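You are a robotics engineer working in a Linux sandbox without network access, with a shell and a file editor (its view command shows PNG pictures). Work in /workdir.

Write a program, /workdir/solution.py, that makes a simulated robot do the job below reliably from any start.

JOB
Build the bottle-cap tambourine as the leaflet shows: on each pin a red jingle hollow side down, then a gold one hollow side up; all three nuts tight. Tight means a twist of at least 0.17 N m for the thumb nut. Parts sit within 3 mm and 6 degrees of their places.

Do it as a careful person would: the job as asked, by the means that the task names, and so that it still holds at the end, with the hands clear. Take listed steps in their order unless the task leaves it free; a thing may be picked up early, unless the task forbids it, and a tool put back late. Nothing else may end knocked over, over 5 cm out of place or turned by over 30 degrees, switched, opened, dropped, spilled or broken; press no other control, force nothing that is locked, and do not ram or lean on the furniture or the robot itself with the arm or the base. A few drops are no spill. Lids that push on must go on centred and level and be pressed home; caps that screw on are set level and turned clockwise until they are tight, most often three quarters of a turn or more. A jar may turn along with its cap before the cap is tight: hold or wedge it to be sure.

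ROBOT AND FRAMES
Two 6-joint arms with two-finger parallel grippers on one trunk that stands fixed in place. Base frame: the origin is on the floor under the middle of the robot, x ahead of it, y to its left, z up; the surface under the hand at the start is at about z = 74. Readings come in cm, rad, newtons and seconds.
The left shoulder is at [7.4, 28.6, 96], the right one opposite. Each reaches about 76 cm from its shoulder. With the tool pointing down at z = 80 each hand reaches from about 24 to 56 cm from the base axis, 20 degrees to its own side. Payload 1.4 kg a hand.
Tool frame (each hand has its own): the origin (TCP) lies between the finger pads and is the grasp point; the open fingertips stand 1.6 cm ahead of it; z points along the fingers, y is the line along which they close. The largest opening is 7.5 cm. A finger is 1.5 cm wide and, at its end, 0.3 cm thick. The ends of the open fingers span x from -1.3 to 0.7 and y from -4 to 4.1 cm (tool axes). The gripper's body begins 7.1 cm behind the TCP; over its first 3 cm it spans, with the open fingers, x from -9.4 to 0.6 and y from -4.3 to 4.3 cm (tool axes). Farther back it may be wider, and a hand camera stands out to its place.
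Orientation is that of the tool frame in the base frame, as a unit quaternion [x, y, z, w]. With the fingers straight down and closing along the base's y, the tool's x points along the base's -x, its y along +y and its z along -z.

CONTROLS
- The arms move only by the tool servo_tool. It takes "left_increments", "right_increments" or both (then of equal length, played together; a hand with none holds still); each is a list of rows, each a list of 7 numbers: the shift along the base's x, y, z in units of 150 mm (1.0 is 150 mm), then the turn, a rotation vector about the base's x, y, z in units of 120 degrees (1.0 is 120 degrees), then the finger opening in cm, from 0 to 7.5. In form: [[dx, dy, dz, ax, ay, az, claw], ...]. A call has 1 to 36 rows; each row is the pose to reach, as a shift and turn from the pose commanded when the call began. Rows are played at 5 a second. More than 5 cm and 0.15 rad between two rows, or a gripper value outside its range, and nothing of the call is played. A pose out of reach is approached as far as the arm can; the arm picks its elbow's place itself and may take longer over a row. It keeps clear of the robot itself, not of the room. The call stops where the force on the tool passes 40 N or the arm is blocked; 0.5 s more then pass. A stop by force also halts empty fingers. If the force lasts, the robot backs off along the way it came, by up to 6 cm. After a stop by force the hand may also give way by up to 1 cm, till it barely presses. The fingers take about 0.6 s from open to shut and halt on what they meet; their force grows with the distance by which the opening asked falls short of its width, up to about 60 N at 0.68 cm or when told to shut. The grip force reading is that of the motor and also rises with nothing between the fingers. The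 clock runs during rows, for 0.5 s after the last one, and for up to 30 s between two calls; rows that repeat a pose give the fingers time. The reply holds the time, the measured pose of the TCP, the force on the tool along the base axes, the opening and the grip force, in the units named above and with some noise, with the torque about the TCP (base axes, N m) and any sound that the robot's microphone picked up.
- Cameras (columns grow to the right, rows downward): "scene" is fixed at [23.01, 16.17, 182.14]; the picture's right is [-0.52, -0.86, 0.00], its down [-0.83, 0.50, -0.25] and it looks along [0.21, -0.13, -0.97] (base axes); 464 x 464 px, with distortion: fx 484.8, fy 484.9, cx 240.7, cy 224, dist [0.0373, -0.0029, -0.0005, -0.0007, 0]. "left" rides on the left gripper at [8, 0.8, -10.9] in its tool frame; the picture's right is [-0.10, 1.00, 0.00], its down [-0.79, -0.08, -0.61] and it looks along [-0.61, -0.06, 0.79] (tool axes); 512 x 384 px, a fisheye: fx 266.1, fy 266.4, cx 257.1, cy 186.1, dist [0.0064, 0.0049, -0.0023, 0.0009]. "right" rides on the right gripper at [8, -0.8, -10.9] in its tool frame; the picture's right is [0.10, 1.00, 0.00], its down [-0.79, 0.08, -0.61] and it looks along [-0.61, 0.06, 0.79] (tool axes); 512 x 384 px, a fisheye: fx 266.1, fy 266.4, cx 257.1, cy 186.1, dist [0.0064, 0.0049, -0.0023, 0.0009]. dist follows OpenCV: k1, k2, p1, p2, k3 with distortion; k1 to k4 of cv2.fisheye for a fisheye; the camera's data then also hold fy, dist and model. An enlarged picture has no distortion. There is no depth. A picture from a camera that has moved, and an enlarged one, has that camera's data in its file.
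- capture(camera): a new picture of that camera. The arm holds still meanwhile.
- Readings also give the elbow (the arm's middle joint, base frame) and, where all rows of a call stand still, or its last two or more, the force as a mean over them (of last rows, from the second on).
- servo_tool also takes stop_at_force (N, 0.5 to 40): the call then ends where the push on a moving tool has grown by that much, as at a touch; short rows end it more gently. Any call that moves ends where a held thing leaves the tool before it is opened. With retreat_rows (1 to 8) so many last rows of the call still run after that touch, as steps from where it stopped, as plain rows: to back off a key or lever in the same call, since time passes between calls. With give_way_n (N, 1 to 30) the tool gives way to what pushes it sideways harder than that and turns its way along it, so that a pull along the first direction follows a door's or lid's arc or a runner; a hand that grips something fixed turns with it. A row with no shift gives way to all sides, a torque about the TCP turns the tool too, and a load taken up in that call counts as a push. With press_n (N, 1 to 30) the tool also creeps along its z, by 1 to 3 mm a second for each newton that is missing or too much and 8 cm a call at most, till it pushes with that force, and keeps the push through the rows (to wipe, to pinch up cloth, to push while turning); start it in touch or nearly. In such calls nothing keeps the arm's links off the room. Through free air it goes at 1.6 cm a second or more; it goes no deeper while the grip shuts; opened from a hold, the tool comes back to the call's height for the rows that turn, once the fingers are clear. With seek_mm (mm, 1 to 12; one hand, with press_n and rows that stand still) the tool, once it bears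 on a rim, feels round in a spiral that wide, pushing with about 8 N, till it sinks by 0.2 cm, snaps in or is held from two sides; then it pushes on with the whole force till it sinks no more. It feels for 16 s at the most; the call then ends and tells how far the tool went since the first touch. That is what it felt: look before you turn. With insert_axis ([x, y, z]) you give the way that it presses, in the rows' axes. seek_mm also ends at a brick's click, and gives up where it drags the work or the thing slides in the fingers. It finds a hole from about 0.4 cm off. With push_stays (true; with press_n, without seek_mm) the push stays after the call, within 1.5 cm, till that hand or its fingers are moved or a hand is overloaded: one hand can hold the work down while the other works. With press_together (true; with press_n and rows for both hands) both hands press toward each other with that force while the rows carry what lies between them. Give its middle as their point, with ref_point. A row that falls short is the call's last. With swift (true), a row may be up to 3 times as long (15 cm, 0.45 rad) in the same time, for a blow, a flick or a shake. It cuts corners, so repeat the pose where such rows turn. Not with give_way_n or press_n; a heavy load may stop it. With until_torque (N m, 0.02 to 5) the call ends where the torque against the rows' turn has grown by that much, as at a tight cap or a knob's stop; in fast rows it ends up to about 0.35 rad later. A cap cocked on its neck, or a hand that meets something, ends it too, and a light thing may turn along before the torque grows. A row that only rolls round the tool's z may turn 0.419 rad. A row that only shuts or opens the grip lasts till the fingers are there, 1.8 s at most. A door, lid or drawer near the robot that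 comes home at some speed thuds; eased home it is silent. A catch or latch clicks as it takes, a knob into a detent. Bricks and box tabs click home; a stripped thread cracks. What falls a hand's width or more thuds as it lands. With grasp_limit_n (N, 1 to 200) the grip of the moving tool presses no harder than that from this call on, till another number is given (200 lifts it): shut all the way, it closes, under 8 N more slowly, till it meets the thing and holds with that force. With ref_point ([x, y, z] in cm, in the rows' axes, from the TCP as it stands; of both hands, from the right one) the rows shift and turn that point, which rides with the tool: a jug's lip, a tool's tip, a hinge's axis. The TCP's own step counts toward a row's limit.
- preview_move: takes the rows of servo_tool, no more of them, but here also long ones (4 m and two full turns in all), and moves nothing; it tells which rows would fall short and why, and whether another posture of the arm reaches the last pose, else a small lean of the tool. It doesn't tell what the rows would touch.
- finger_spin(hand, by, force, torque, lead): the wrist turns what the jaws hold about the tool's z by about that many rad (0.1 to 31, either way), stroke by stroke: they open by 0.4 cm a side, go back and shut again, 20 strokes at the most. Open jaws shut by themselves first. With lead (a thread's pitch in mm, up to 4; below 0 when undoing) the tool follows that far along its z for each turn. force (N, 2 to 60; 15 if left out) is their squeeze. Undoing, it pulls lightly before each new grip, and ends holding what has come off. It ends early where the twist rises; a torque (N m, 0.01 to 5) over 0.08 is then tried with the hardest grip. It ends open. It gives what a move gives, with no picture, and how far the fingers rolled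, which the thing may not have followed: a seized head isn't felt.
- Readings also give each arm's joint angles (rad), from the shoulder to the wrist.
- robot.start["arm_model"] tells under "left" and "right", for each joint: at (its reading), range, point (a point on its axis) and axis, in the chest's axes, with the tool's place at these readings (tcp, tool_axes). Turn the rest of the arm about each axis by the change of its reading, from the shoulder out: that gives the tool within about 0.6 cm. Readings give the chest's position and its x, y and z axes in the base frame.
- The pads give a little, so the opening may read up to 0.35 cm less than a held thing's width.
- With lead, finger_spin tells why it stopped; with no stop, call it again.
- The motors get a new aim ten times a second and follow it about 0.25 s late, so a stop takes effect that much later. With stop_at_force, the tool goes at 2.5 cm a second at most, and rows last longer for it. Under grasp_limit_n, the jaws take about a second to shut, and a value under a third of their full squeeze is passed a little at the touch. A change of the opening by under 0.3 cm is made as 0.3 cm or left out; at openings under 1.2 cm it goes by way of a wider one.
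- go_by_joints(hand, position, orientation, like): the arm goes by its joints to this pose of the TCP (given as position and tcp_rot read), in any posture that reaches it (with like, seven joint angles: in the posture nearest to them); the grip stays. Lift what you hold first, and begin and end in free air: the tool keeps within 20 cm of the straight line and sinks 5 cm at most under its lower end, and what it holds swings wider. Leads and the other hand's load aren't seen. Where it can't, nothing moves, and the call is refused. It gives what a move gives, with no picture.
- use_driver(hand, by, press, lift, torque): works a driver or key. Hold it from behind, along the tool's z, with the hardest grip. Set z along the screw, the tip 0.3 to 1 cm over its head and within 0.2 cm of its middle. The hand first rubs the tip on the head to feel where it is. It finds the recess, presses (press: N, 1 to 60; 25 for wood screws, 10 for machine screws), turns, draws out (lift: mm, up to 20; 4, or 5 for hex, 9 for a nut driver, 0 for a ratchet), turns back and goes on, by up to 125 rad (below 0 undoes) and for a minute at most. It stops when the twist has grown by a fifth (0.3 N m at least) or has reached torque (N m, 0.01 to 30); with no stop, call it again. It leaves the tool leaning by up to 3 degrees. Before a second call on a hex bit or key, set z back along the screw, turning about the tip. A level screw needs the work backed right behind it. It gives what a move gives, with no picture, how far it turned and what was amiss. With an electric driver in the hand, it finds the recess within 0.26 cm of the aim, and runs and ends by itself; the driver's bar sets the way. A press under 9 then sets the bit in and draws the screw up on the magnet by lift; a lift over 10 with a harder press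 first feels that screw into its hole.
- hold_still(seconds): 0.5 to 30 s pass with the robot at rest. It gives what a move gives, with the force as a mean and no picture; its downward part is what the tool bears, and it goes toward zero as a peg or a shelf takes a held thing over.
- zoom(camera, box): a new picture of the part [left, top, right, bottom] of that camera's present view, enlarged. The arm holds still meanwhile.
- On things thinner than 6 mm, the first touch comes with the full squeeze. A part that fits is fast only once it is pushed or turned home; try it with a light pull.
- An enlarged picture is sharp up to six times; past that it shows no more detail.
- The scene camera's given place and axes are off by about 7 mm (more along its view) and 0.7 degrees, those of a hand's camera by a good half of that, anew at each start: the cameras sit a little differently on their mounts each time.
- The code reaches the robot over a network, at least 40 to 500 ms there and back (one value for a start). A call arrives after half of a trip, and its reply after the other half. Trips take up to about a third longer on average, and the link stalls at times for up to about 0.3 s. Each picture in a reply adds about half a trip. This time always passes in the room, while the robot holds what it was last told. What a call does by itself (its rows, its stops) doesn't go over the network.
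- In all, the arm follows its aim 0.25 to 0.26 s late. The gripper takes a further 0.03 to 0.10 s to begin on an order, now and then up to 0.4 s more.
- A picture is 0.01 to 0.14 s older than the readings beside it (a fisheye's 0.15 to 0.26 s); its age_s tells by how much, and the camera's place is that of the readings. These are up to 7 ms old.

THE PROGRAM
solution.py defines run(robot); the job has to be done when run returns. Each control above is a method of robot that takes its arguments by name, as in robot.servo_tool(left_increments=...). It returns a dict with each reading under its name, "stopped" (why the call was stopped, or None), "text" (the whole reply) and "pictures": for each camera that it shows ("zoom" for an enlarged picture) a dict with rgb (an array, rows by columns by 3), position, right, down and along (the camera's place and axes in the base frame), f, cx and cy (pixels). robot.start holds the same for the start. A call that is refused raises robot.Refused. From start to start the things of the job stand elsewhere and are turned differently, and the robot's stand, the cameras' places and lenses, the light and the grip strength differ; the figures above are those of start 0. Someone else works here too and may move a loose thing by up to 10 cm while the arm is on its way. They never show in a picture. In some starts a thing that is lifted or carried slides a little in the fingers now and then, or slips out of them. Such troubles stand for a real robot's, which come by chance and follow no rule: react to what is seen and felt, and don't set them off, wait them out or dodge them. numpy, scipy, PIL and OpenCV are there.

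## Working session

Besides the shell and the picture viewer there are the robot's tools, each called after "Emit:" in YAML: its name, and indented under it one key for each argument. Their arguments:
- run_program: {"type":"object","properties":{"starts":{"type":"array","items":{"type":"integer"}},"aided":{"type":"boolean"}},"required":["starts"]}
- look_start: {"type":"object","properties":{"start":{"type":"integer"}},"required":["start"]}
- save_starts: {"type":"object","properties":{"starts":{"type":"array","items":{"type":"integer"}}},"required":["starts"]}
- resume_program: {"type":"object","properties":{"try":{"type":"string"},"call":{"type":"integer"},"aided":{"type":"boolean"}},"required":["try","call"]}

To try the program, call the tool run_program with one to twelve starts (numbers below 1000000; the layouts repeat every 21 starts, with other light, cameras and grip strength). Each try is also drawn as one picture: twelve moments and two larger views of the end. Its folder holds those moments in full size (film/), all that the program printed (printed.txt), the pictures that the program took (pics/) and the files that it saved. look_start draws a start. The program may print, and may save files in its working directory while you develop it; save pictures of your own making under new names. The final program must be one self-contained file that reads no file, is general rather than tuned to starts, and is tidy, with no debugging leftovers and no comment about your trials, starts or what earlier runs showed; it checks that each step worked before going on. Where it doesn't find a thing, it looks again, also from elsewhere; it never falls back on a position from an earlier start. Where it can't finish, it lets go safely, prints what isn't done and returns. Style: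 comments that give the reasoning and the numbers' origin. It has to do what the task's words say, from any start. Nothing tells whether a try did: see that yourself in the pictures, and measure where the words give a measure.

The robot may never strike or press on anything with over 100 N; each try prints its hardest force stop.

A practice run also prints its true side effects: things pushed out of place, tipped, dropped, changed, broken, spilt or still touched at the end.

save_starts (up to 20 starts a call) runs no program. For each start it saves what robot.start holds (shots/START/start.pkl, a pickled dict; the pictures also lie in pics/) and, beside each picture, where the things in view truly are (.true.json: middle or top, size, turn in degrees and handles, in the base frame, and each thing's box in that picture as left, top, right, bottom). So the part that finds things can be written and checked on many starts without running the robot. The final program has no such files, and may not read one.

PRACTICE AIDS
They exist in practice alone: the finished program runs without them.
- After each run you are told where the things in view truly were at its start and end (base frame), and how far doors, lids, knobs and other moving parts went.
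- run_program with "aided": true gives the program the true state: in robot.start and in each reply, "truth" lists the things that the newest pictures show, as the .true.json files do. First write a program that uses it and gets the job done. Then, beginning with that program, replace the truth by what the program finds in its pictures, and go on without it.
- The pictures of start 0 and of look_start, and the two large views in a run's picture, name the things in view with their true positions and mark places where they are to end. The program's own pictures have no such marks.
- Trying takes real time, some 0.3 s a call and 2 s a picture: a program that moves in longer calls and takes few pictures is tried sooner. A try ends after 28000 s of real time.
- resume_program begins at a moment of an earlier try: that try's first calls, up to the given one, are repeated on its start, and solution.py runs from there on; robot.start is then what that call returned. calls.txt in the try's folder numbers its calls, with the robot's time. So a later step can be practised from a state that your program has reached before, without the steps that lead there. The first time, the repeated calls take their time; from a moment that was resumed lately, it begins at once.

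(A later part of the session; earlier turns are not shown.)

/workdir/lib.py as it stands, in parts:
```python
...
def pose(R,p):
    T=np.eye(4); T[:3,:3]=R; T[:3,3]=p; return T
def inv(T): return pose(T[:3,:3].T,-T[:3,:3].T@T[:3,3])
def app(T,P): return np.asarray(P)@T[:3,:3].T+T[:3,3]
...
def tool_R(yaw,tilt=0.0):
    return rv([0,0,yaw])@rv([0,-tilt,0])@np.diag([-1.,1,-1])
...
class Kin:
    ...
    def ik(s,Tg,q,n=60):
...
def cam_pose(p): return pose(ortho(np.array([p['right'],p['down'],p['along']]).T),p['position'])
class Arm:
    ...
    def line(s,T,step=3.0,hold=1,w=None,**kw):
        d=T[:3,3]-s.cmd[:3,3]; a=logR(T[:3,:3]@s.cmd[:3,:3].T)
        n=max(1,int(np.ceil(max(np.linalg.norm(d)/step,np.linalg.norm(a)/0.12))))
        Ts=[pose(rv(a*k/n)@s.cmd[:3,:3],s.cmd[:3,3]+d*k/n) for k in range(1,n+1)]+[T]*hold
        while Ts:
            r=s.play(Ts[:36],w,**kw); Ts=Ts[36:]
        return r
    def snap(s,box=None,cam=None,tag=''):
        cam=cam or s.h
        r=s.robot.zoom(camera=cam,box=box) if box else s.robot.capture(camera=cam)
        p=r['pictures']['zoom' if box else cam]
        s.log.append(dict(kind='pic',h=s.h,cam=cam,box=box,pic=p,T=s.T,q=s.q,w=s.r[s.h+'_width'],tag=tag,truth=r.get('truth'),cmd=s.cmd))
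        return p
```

View /workdir/tmp/a.png

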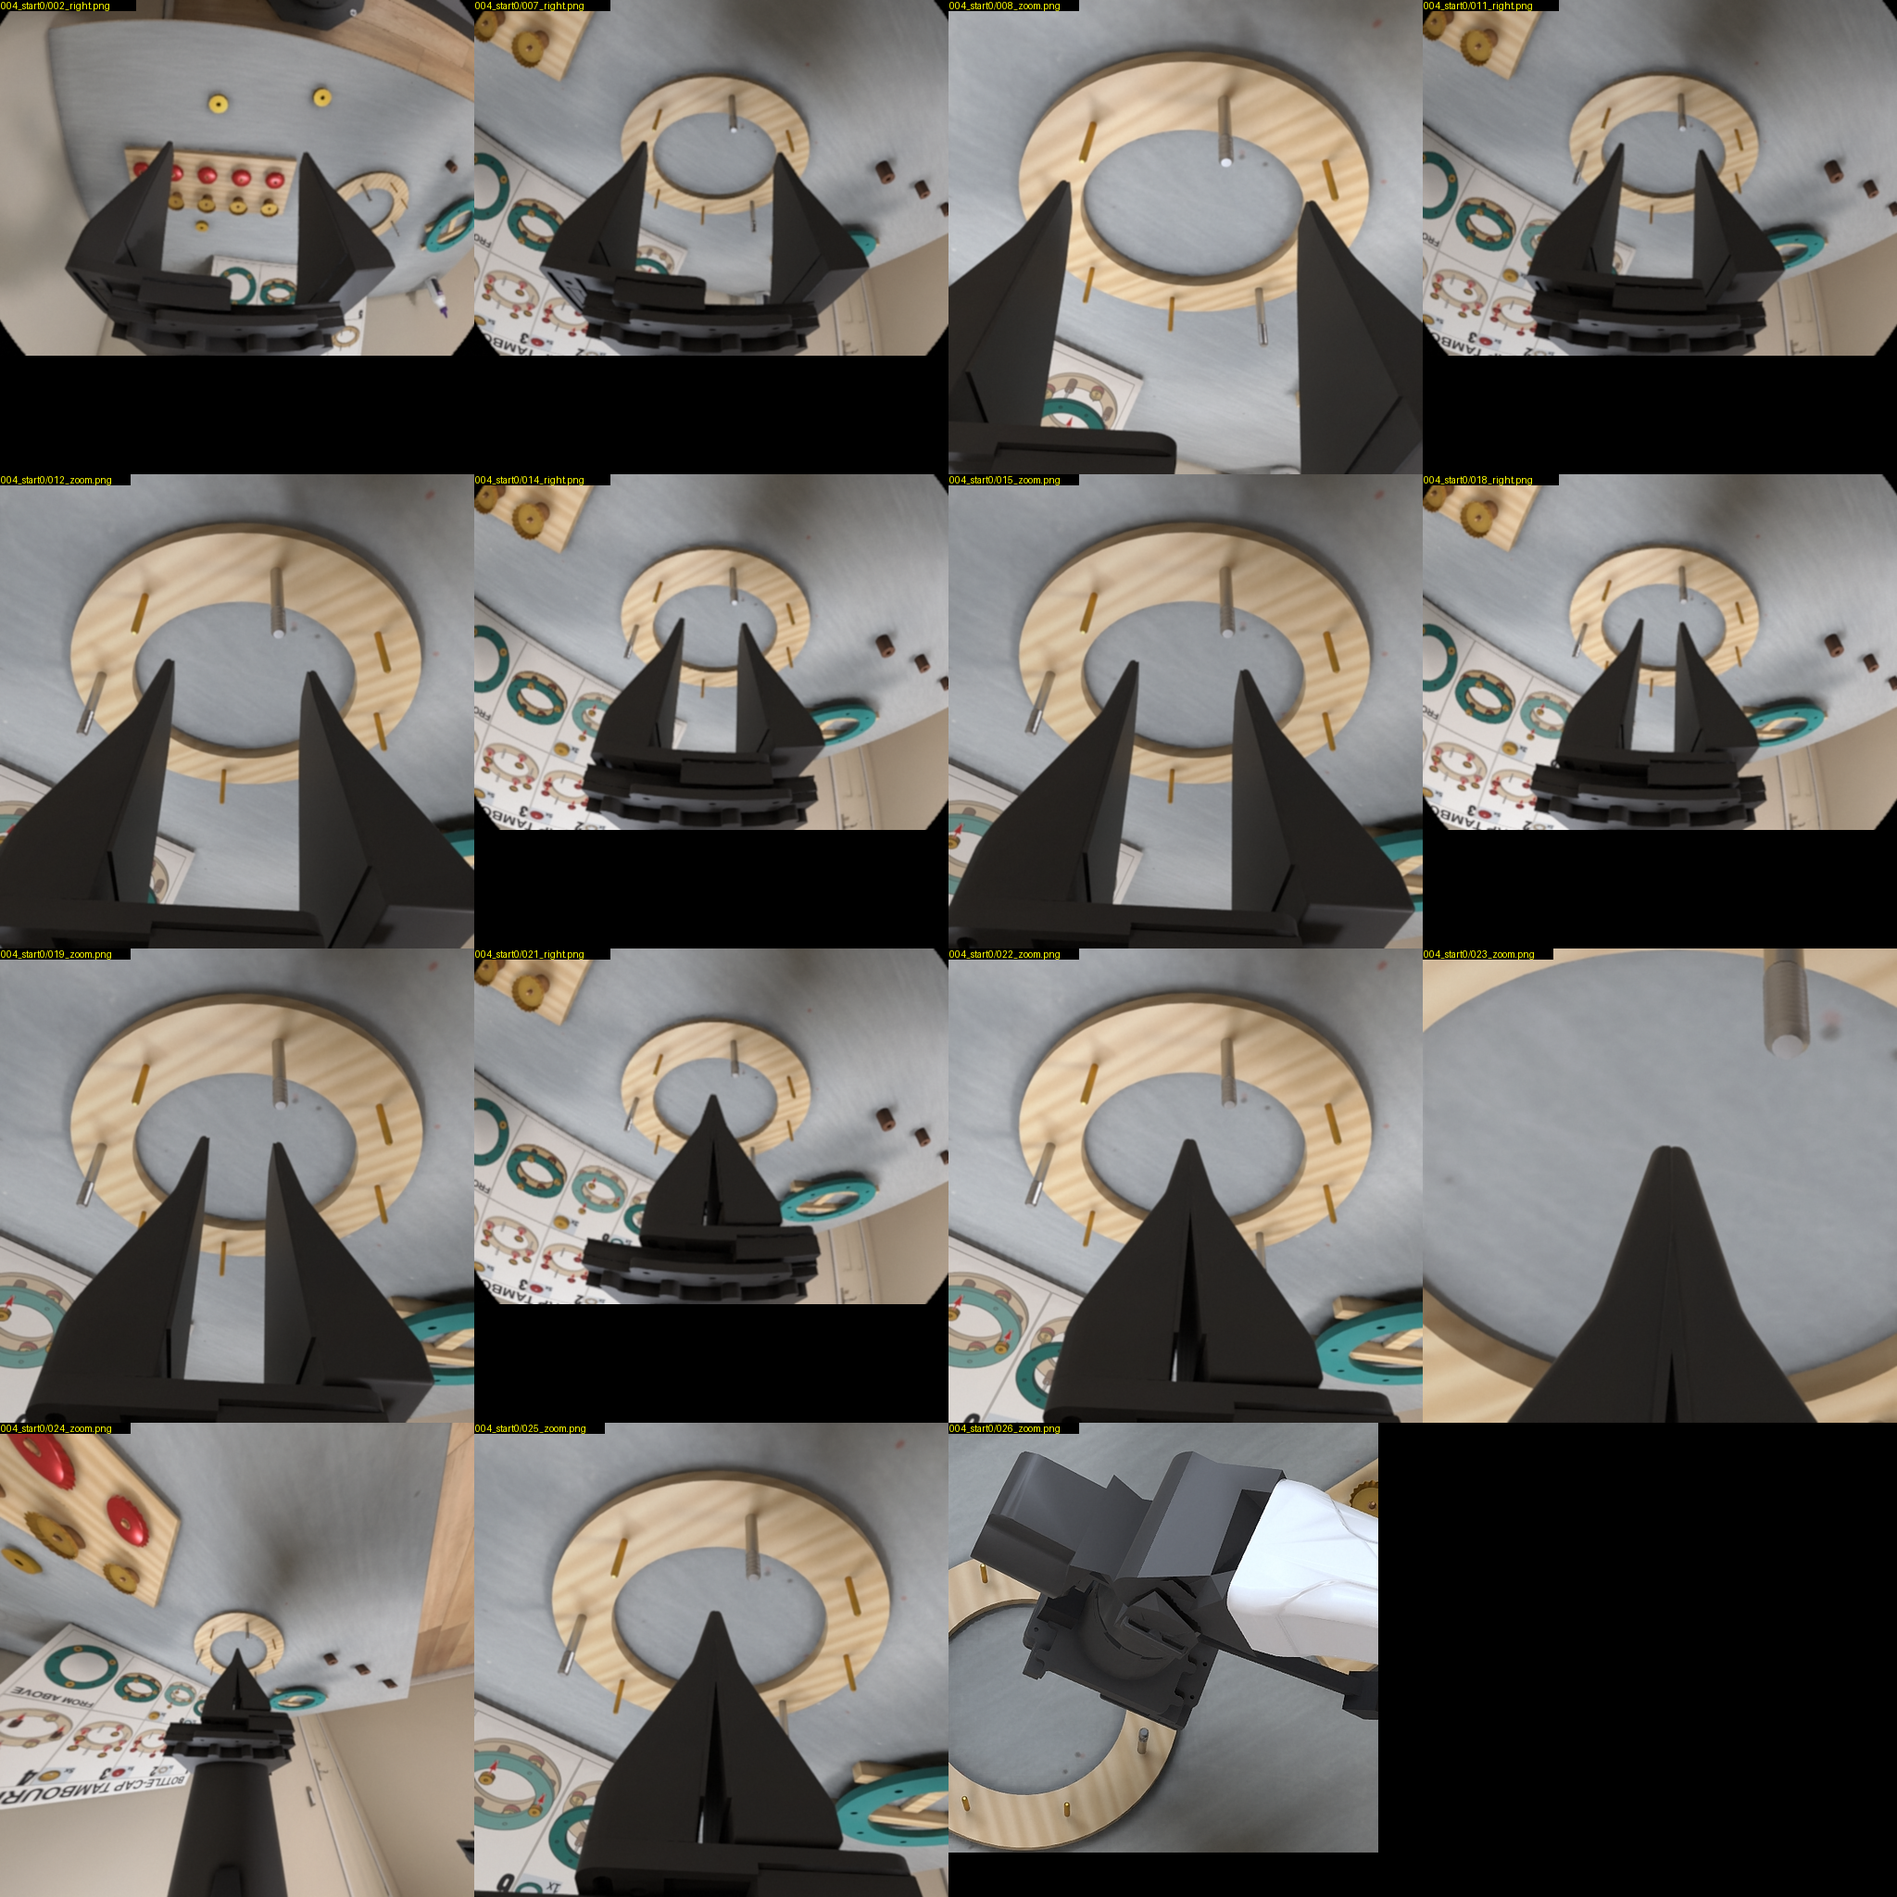

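View /workdir/tmp/b.png

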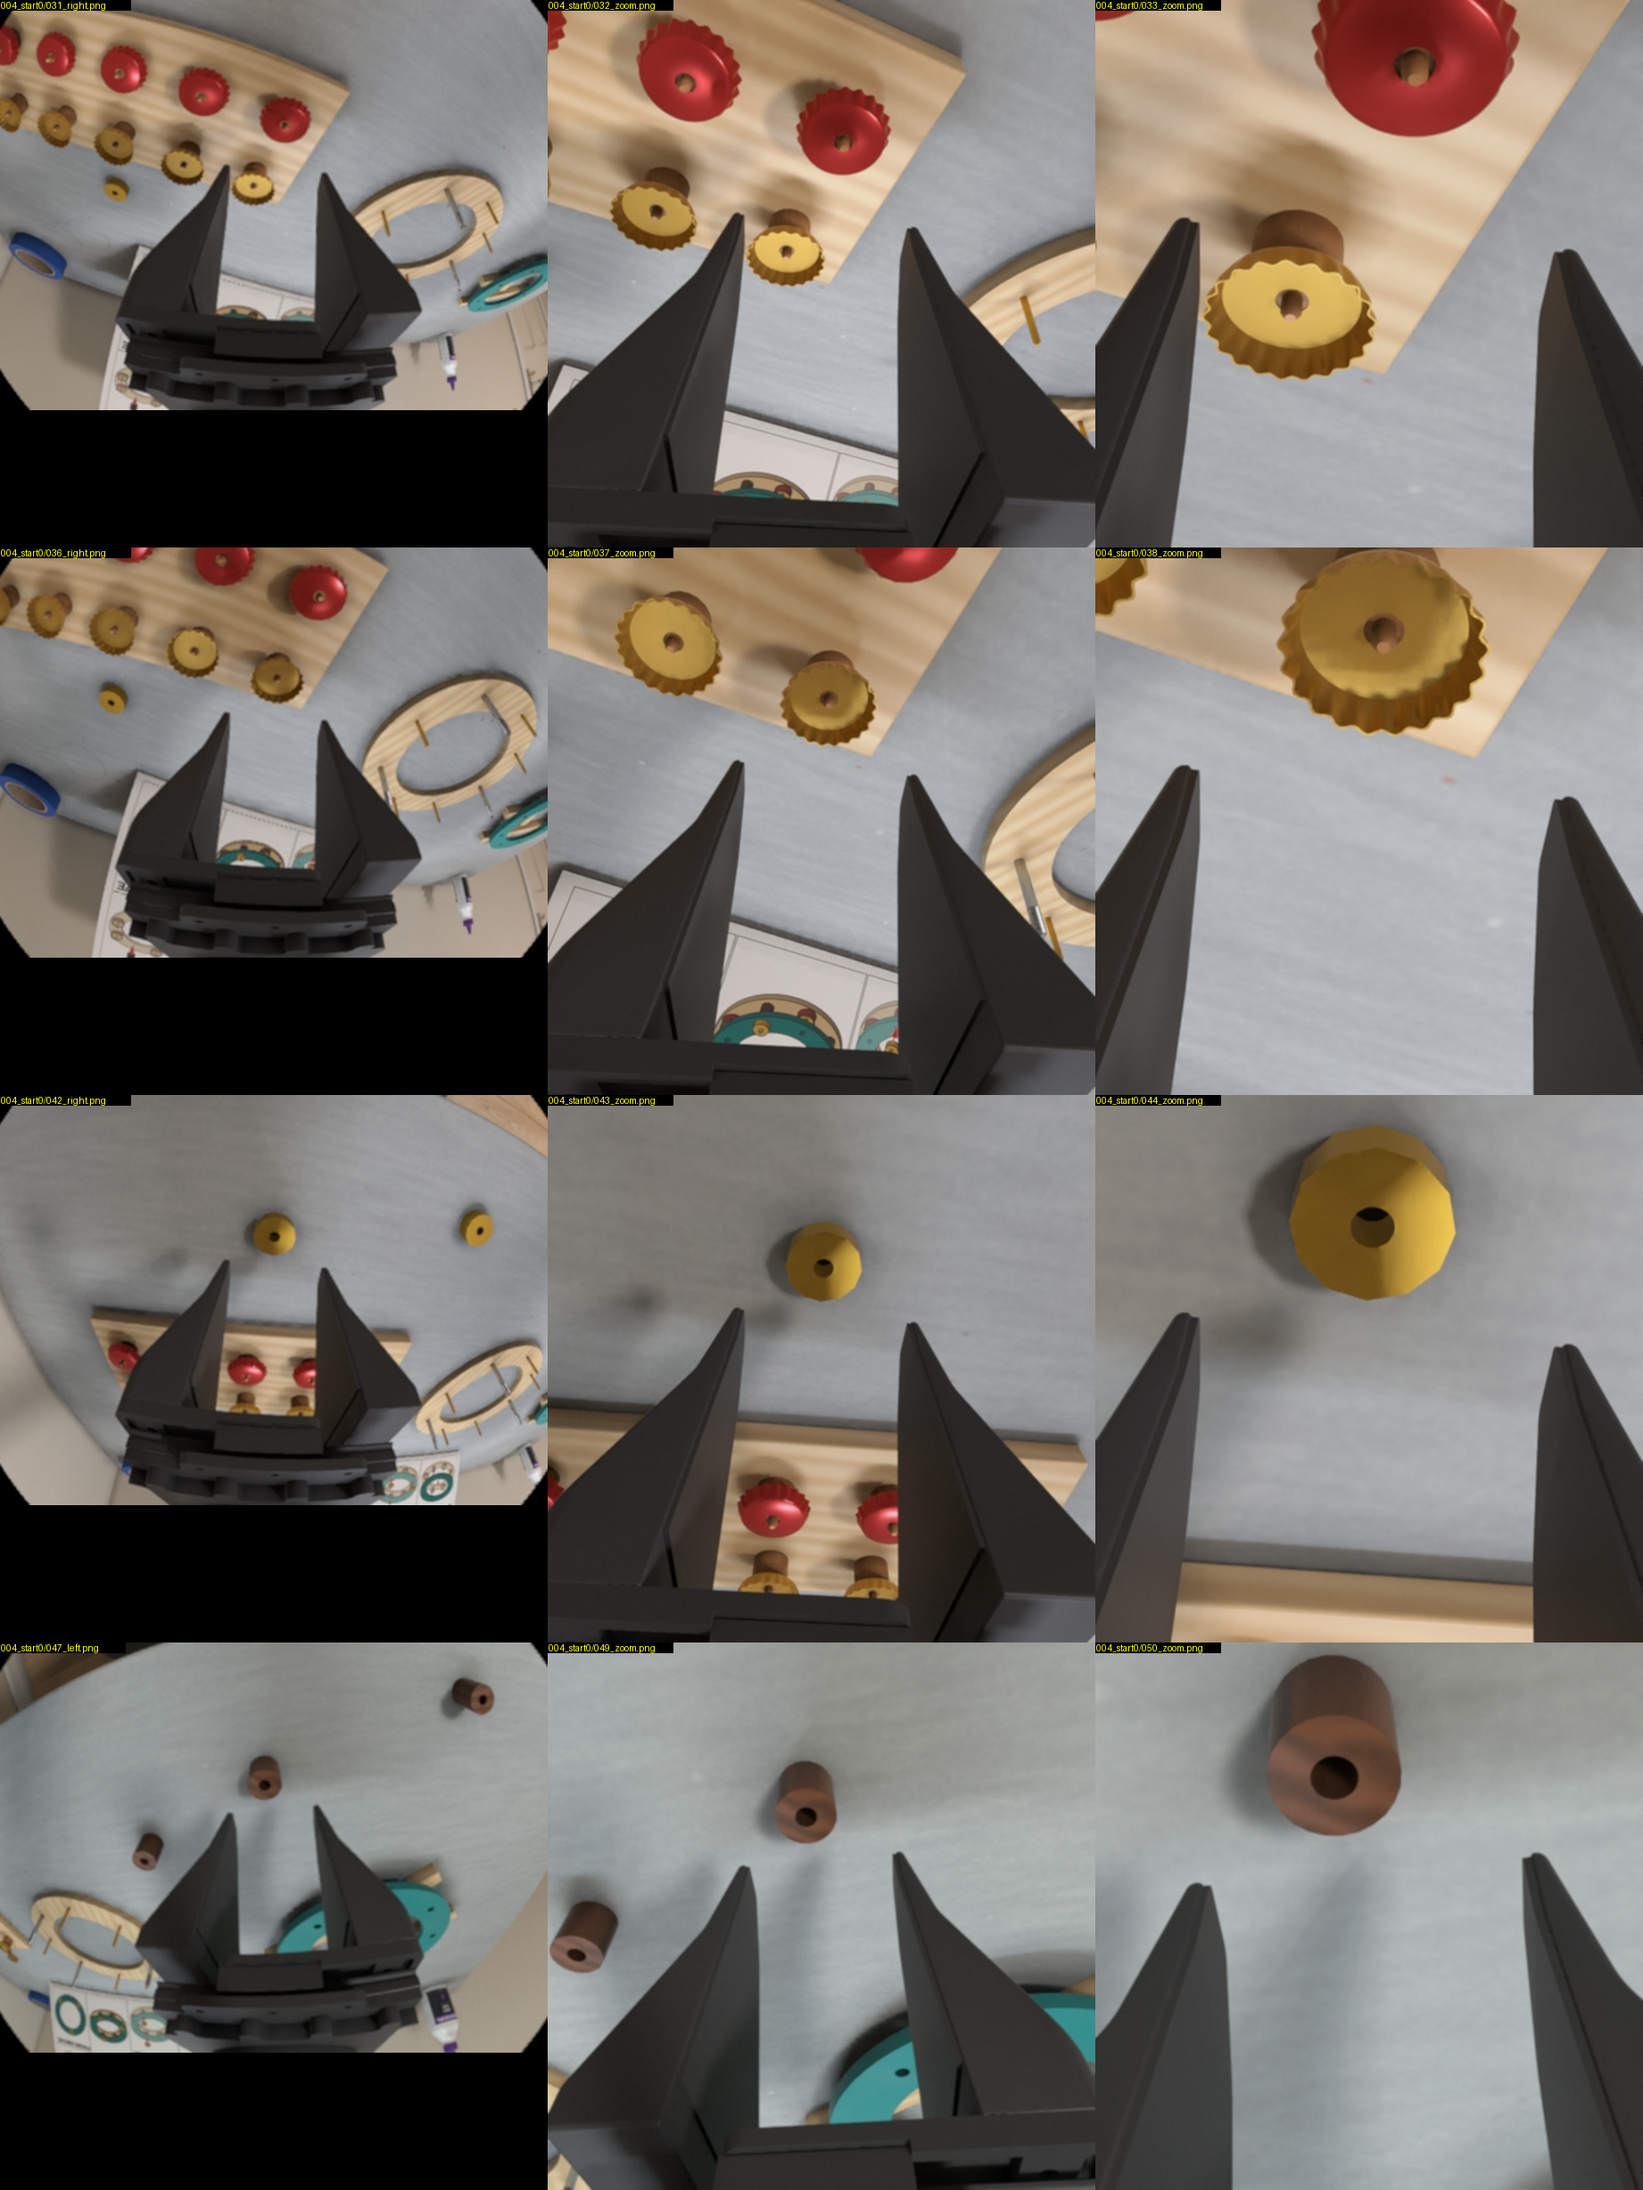

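```bash
cd /workdir; cat > vis.py <<'EOF'
from lib import *
class View:
    def __init__(s,p,T=None):
        s.rgb=p['rgb'].astype(np.float32); s.f=p['f']; s.fy=p.get('fy',p['f']); s.cx=p['cx']; s.cy=p['cy']
        s.model=p.get('model'); s.k=p.get('dist'); s.T=cam_pose(p) if T is None else T
        s.h,s.w=s.rgb.shape[:2]
    def pix(s,C):
        x,y,z=C[...,0],C[...,1],C[...,2]
        if s.model=='fisheye':
            r=np.hypot(x,y)+1e-9; t=np.arctan2(r,z); t2=t*t
            g=t*(1+t2*(s.k[0]+t2*(s.k[1]+t2*(s.k[2]+t2*s.k[3]))))/r
            a,b=x*g,y*g
        else:
            z=np.maximum(z,1e-3); a,b=x/z,y/z
            if s.model=='radial':
                r2=np.minimum(a*a+b*b,2); k1,k2,p1,p2,k3=s.k; g=1+r2*(k1+r2*(k2+r2*k3))
                a,b=a*g+2*p1*a*b+p2*(r2+2*a*a),b*g+p1*(r2+2*b*b)+2*p2*a*b
        return np.stack([s.f*a+s.cx,s.fy*b+s.cy],-1)
    def proj(s,P): return s.pix(app(inv(s.T),P))
def sample(im,uv):
    uv=np.asarray(uv,np.float32)
    if uv.ndim==2: return cv2.remap(im,uv[None,:,0],uv[None,:,1],cv2.INTER_LINEAR,borderMode=cv2.BORDER_CONSTANT,borderValue=(np.nan,)*4)[0]
    return cv2.remap(im,uv[...,0],uv[...,1],cv2.INTER_LINEAR,borderMode=cv2.BORDER_CONSTANT,borderValue=(np.nan,)*4)
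def load(f):
    p=json.load(open(f[:-4]+'.json')); p['rgb']=cv2.imread(f)[...,::-1].copy(); return p
def draw(v,pts,out=None,scale=2,cols=None,im=None):
    im=cv2.resize((v.rgb if im is None else im).clip(0,255).astype(np.uint8)[...,::-1],None,fx=scale,fy=scale,interpolation=cv2.INTER_CUBIC)
    for k,uv in enumerate(pts):
        c=(cols or [(0,255,0),(0,0,255),(255,0,0),(255,0,255),(0,255,255)])[k%5]
        for u in np.asarray(uv).reshape(-1,2):
            if np.all(np.isfinite(u)) and np.abs(u).max()<5000: cv2.circle(im,(int(round(((u[0]+.5)*scale-.5)*16)),int(round(((u[1]+.5)*scale-.5)*16))),14,c,-1,cv2.LINE_AA,4)
    if out: cv2.imwrite(out,im)
    return im
EOF
python3 - <<'EOF'
from vis import *
np.set_printoptions(precision=3,suppress=True,linewidth=200)
log=[e for e in pickle.load(open('runs/004_start0/log.pkl','rb')) if e['kind']=='pic']
v=View(log[4]['pic'])
# raw profiles across hoop's edges & a look at feature maps
rgb=v.rgb; s=rgb.sum(2)+1
w=(rgb[...,0]-rgb[...,2])/s
im=np.hstack([rgb[:360],np.repeat((w[:360,:,None]+0.1)*600,3,2)])
cv2.imwrite('tmp/a.png',cv2.resize(im[...,::-1].clip(0,255).astype(np.uint8),None,fx=1.5,fy=1.5,interpolation=cv2.INTER_CUBIC))
print(rgb[44:76,250].astype(int).tolist())
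print(rgb[128:146,250].astype(int).tolist())
print(rgb[325:342,210].astype(int).tolist())
print(v.rgb[400:420,100:120].std((0,1)), v.rgb[180:200,230:250].std((0,1)))
EOF
```

```text
[[96, 95, 96], [92, 92, 92], [89, 89, 88], [85, 84, 83], [78, 77, 75], [71, 69, 66], [64, 61, 57], [61, 56, 50], [67, 59, 48], [80, 68, 52], [89, 74, 54], [94, 77, 56], [97, 80, 58], [98, 82, 60], [99, 82, 61], [98, 80, 60], [99, 81, 61], [98, 80, 60], [101, 83, 62], [131, 112, 90], [173, 152, 129], [187, 165, 140], [186, 164, 139], [186, 163, 138], [186, 164, 138], [185, 162, 137], [185, 161, 135], [183, 160, 134], [182, 158, 131], [180, 156, 129], [181, 156, 129], [182, 157, 130]]
[[196, 172, 144], [197, 173, 145], [198, 173, 146], [198, 175, 147], [200, 178, 150], [202, 180, 153], [203, 182, 156], [204, 185, 160], [203, 187, 165], [185, 174, 159], [153, 147, 141], [137, 137, 136], [136, 139, 140], [139, 142, 145], [143, 145, 149], [144, 147, 151], [146, 148, 152], [144, 147, 151]]
[[207, 186, 156], [200, 183, 158], [182, 170, 156], [161, 157, 153], [153, 155, 158], [153, 157, 162], [153, 157, 163], [154, 159, 164], [154, 158, 163], [153, 157, 162], [154, 157, 163], [155, 158, 163], [158, 161, 166], [159, 162, 167], [158, 163, 167], [156, 160, 165], [156, 160, 164]]
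[7.736 7.351 6.88 ] [2.287 2.227 2.223]
```

View /workdir/tmp/a.png

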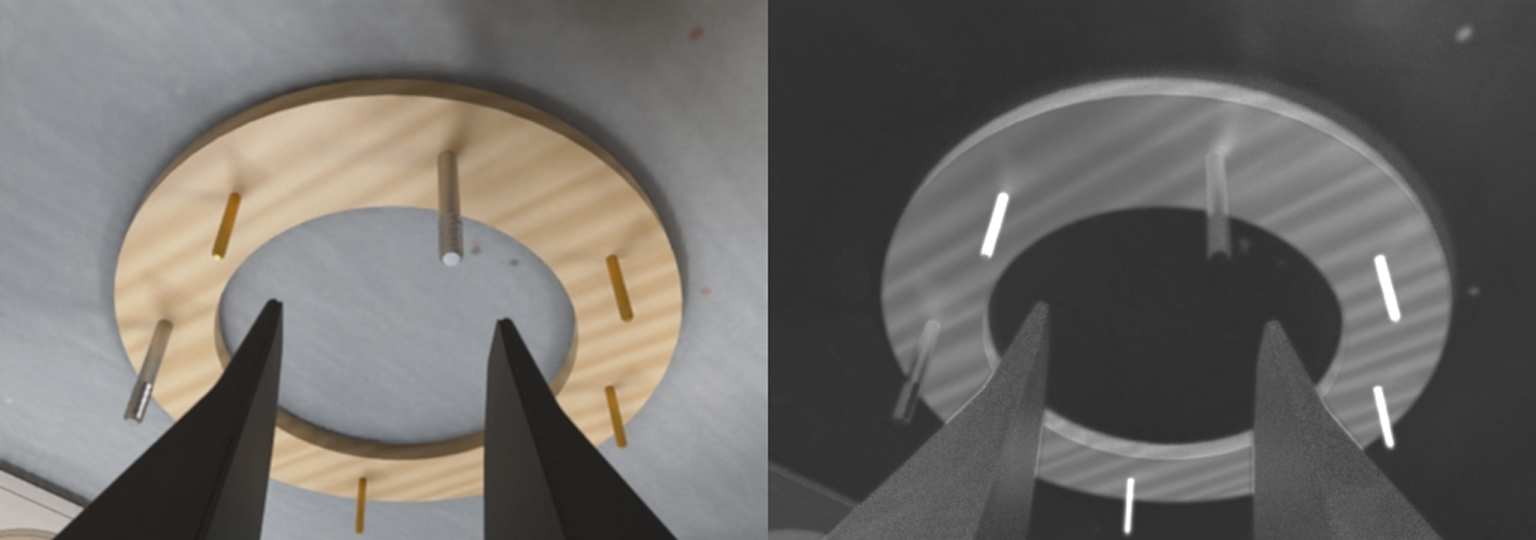

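```bash
cd /workdir; cat > solution.py <<'EOF'
import sys; sys.path.insert(0,'/workdir')
from lib import *
import time
def run(robot):
    log=[]
    R=Arm(robot,'right',log); L=Arm(robot,'left',log)
    hoop=[t for t in robot.start['truth'] if t['name']=='pinned hoop'][0]; c=np.array(hoop['centre'])
    rng=np.random.default_rng(int(c[0]*10))
    home={'left':pose(tool_R(0.2),[28,40,96]),'right':pose(tool_R(-0.2),[28,-40,96])}
    L.line(home['left'],w=2.5); R.line(home['right'],w=2.5)
    L.snap(cam='scene',tag='scene')
    for A in (R,L):
        base=A.kin.pt[0]
        az=np.arctan2(c[1]-base[1],c[0]-base[0])
        poses=[]
        while len(poses)<26:
            yaw=az+rng.uniform(-1.6,1.6)*(len(poses)%2 or 0.3); tilt=rng.choice([0,rng.uniform(0,0.45)])
            d=np.array([np.cos(yaw),np.sin(yaw),0])
            z=rng.uniform(83.5,92)
            p=c+rng.uniform(-7,7,3)-d*(z-80)*0.6; p[2]=z
            T=pose(tool_R(yaw,tilt),p)
            q,e=A.kin.ik(T,A.q)
            if e<1e-3 and q[2]>0.35 and abs(q[5])<1.9 and abs(q[3])<1.45: poses.append((yaw,T))
        poses.sort(key=lambda t:t[0])
        T=poses[0][1].copy(); T[2,3]=94; A.line(T)
        for yaw,T in poses:
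            A.line(T,hold=3); A.snap([106,36,406,336],tag='big')
        T=pose(tool_R(az,0.15),[c[0]-4*np.cos(az),c[1]-4*np.sin(az),84])
        A.line(T,hold=3); A.snap([106,36,406,336],tag='small')
        for d in ([.8,0,0],[.8,0,0],[-.8,0,0],[-.8,0,0],[0,.8,0],[0,.8,0],[0,-.8,0],[0,-.8,0],[0,0,.8],[0,0,.8],[0,0,-.8],[0,0,-.8]):
            T=A.cmd.copy(); T[:3,3]+=d; A.line(T,hold=3); A.snap([106,36,406,336],tag='small')
        T=A.cmd.copy(); T[2,3]=94; A.line(T)
        A.line(home[A.h])
    pickle.dump(dict(log=log,start=robot.start),open('log.pkl','wb'))
EOF
```

```text
(no output)
```

Emit:
run_program:
  starts: [7,8,17]
  aided: true

```text
start 7: the program ran to its end; ended at 189 s after 165 calls; force stops 0; side effects: none; picture: runs/005_start7/film.png
truly, at the start (base frame, cm): pinned hoop middle [43.4, -4.0, 76.6], turned 0.0 degrees; teal hoop middle [36.8, 26.0, 75.9], turned -90.0 degrees; red jingle middle [39.0, -27.0, 76.5], turned -101.0 degrees; gold jingle middle [44.5, -28.1, 77.0], turned -101.0 degrees; red jingle middle [38.0, -32.1, 76.5], turned -78.0 degrees; gold jingle middle [43.5, -33.2, 77.0], turned -78.0 degrees; red jingle middle [37.0, -37.2, 76.5], turned -55.0 degrees; gold jingle middle [42.5, -38.3, 77.0], turned -55.0 degrees; red jingle middle [35.9, -42.3, 76.5], turned -32.0 degrees; gold jingle middle [41.4, -43.4, 77.0], turned -32.0 degrees; red jingle middle [34.9, -47.4, 76.5], turned -9.0 degrees; gold jingle middle [40.4, -48.5, 77.0], turned -9.0 degrees; spacer bead middle [27.3, 3.1, 75.1], turned 46.0 degrees; spacer bead middle [25.3, 11.1, 75.1], turned -53.0 degrees; spacer bead middle [21.1, 8.1, 75.1], turned -74.0 degrees; thumb nut middle [28.3, -15.2, 74.4], turned -66.0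 degrees
truly, at the end (base frame, cm): pinned hoop middle [43.4, -4.0, 76.6], turned 0.0 degrees; teal hoop middle [36.8, 26.0, 75.9], turned -90.0 degrees; red jingle middle [39.0, -27.0, 76.5], turned -101.0 degrees; gold jingle middle [44.5, -28.1, 77.0], turned -101.0 degrees; red jingle middle [38.0, -32.1, 76.5], turned -78.0 degrees; gold jingle middle [43.5, -33.2, 77.0], turned -78.0 degrees; red jingle middle [37.0, -37.2, 76.5], turned -55.0 degrees; gold jingle middle [42.5, -38.3, 77.0], turned -55.0 degrees; red jingle middle [35.9, -42.3, 76.5], turned -32.0 degrees; gold jingle middle [41.4, -43.4, 77.0], turned -32.0 degrees; red jingle middle [34.9, -47.4, 76.5], turned -9.0 degrees; gold jingle middle [40.4, -48.5, 77.0], turned -9.0 degrees; spacer bead middle [27.3, 3.1, 75.1], turned 46.0 degrees; spacer bead middle [25.3, 11.1, 75.1], turned -53.0 degrees; spacer bead middle [21.1, 8.1, 75.1], turned -74.0 degrees; thumb nut middle [28.3, -15.2, 74.4], turned -66.0 degrees

start 8: the program ran to its end; ended at 176 s after 165 calls; force stops 0; side effects: none; picture: runs/005_start8/film.png
truly, at the start (base frame, cm): pinned hoop middle [42.0, 7.8, 76.6], turned 166.0 degrees; teal hoop middle [50.3, 34.9, 75.9], turned -80.0 degrees; red jingle middle [46.9, -16.9, 76.5], turned -84.0 degrees; gold jingle middle [52.4, -16.3, 77.0], turned -84.0 degrees; red jingle middle [47.4, -22.1, 76.5], turned -61.0 degrees; gold jingle middle [53.0, -21.5, 77.0], turned -61.0 degrees; red jingle middle [48.0, -27.3, 76.5], turned -38.0 degrees; gold jingle middle [53.6, -26.7, 77.0], turned -38.0 degrees; red jingle middle [48.6, -32.4, 76.5], turned -15.0 degrees; gold jingle middle [54.1, -31.8, 77.0], turned -15.0 degrees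; red jingle middle [49.1, -37.6, 76.5], turned 8.0 degrees; gold jingle middle [54.7, -37.0, 77.0], turned 8.0 degrees; spacer bead middle [40.7, 51.4, 75.1], turned -64.0 degrees; spacer bead middle [31.0, 35.6, 75.1], turned -162.0 degrees; spacer bead middle [57.9, 6.5, 75.1], turned -142.0 degrees; thumb nut middle [38.0, -26.5, 74.4], turned -45.0 degrees
truly, at the end (base frame, cm): pinned hoop middle [42.0, 7.8, 76.6], turned 166.0 degrees; teal hoop middle [50.3, 34.9, 75.9], turned -80.0 degrees; red jingle middle [46.9, -16.9, 76.5], turned -84.0 degrees; gold jingle middle [52.4, -16.3, 77.0], turned -84.0 degrees; red jingle middle [47.4, -22.1, 76.5], turned -61.0 degrees; gold jingle middle [53.0, -21.5, 77.0], turned -61.0 degrees; red jingle middle [48.0, -27.3, 76.5], turned -38.0 degrees; gold jingle middle [53.6, -26.7, 77.0], turned -38.0 degrees; red jingle middle [48.6, -32.4, 76.5], turned -15.0 degrees; gold jingle middle [54.1, -31.8, 77.0], turned -15.0 degrees; red jingle middle [49.1, -37.6, 76.5], turned 8.0 degrees; gold jingle middle [54.7, -37.0, 77.0], turned 8.0 degrees; spacer bead middle [40.7, 51.4, 75.1], turned -64.0 degrees; spacer bead middle [31.0, 35.6, 75.1], turned -162.0 degrees; spacer bead middle [57.9, 6.5, 75.1], turned -142.0 degrees; thumb nut middle [38.0, -26.5, 74.4], turned -45.0 degrees

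start 17: the program ran to its end; ended at 175 s after 165 calls; force stops 0; side effects: none; picture: runs/005_start17/film.png
truly, at the start (base frame, cm): pinned hoop middle [44.7, 5.5, 76.6], turned -6.0 degrees; teal hoop middle [49.8, 34.8, 75.9], turned -75.0 degrees; red jingle middle [44.9, -14.7, 76.5], turned -88.0 degrees; gold jingle middle [50.5, -14.4, 77.0], turned -88.0 degrees; red jingle middle [45.1, -19.8, 76.5], turned -65.0 degrees; gold jingle middle [50.7, -19.6, 77.0], turned -65.0 degrees; red jingle middle [45.3, -25.0, 76.5], turned -42.0 degrees; gold jingle middle [50.9, -24.8, 77.0], turned -42.0 degrees; red jingle middle [45.5, -30.2, 76.5], turned -19.0 degrees; gold jingle middle [51.1, -30.0, 77.0], turned -19.0 degrees; red jingle middle [45.7, -35.4, 76.5], turned 4.0 degrees; gold jingle middle [51.3, -35.2, 77.0], turned 4.0 degrees; spacer bead middle [33.5, 29.6, 75.1], turned 3.0 degrees; spacer bead middle [30.8, 21.6, 75.1], turned 179.0 degrees; spacer bead middle [27.3, 26.3, 75.1], turned 147.0 degrees; thumb nut middle [58.4, -39.7, 74.4], turned 119.0 degrees
truly, at the end (base frame, cm): pinned hoop middle [44.7, 5.5, 76.6], turned -6.0 degrees; teal hoop middle [49.8, 34.8, 75.9], turned -75.0 degrees; red jingle middle [44.9, -14.7, 76.5], turned -88.0 degrees; gold jingle middle [50.5, -14.4, 77.0], turned -88.0 degrees; red jingle middle [45.1, -19.8, 76.5], turned -65.0 degrees; gold jingle middle [50.7, -19.6, 77.0], turned -65.0 degrees; red jingle middle [45.3, -25.0, 76.5], turned -42.0 degrees; gold jingle middle [50.9, -24.8, 77.0], turned -42.0 degrees; red jingle middle [45.5, -30.2, 76.5], turned -19.0 degrees; gold jingle middle [51.1, -30.0, 77.0], turned -19.0 degrees; red jingle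 middle [45.7, -35.4, 76.5], turned 4.0 degrees; gold jingle middle [51.3, -35.2, 77.0], turned 4.0 degrees; spacer bead middle [33.5, 29.6, 75.1], turned 3.0 degrees; spacer bead middle [30.8, 21.6, 75.1], turned 179.0 degrees; spacer bead middle [27.3, 26.3, 75.1], turned 147.0 degrees; thumb nut middle [58.4, -39.7, 74.4], turned 119.0 degrees
```

```bash
ls /workdir/runs
```

```text
002_start0
003_start0
004_start0
005_start17
005_start7
005_start8
```

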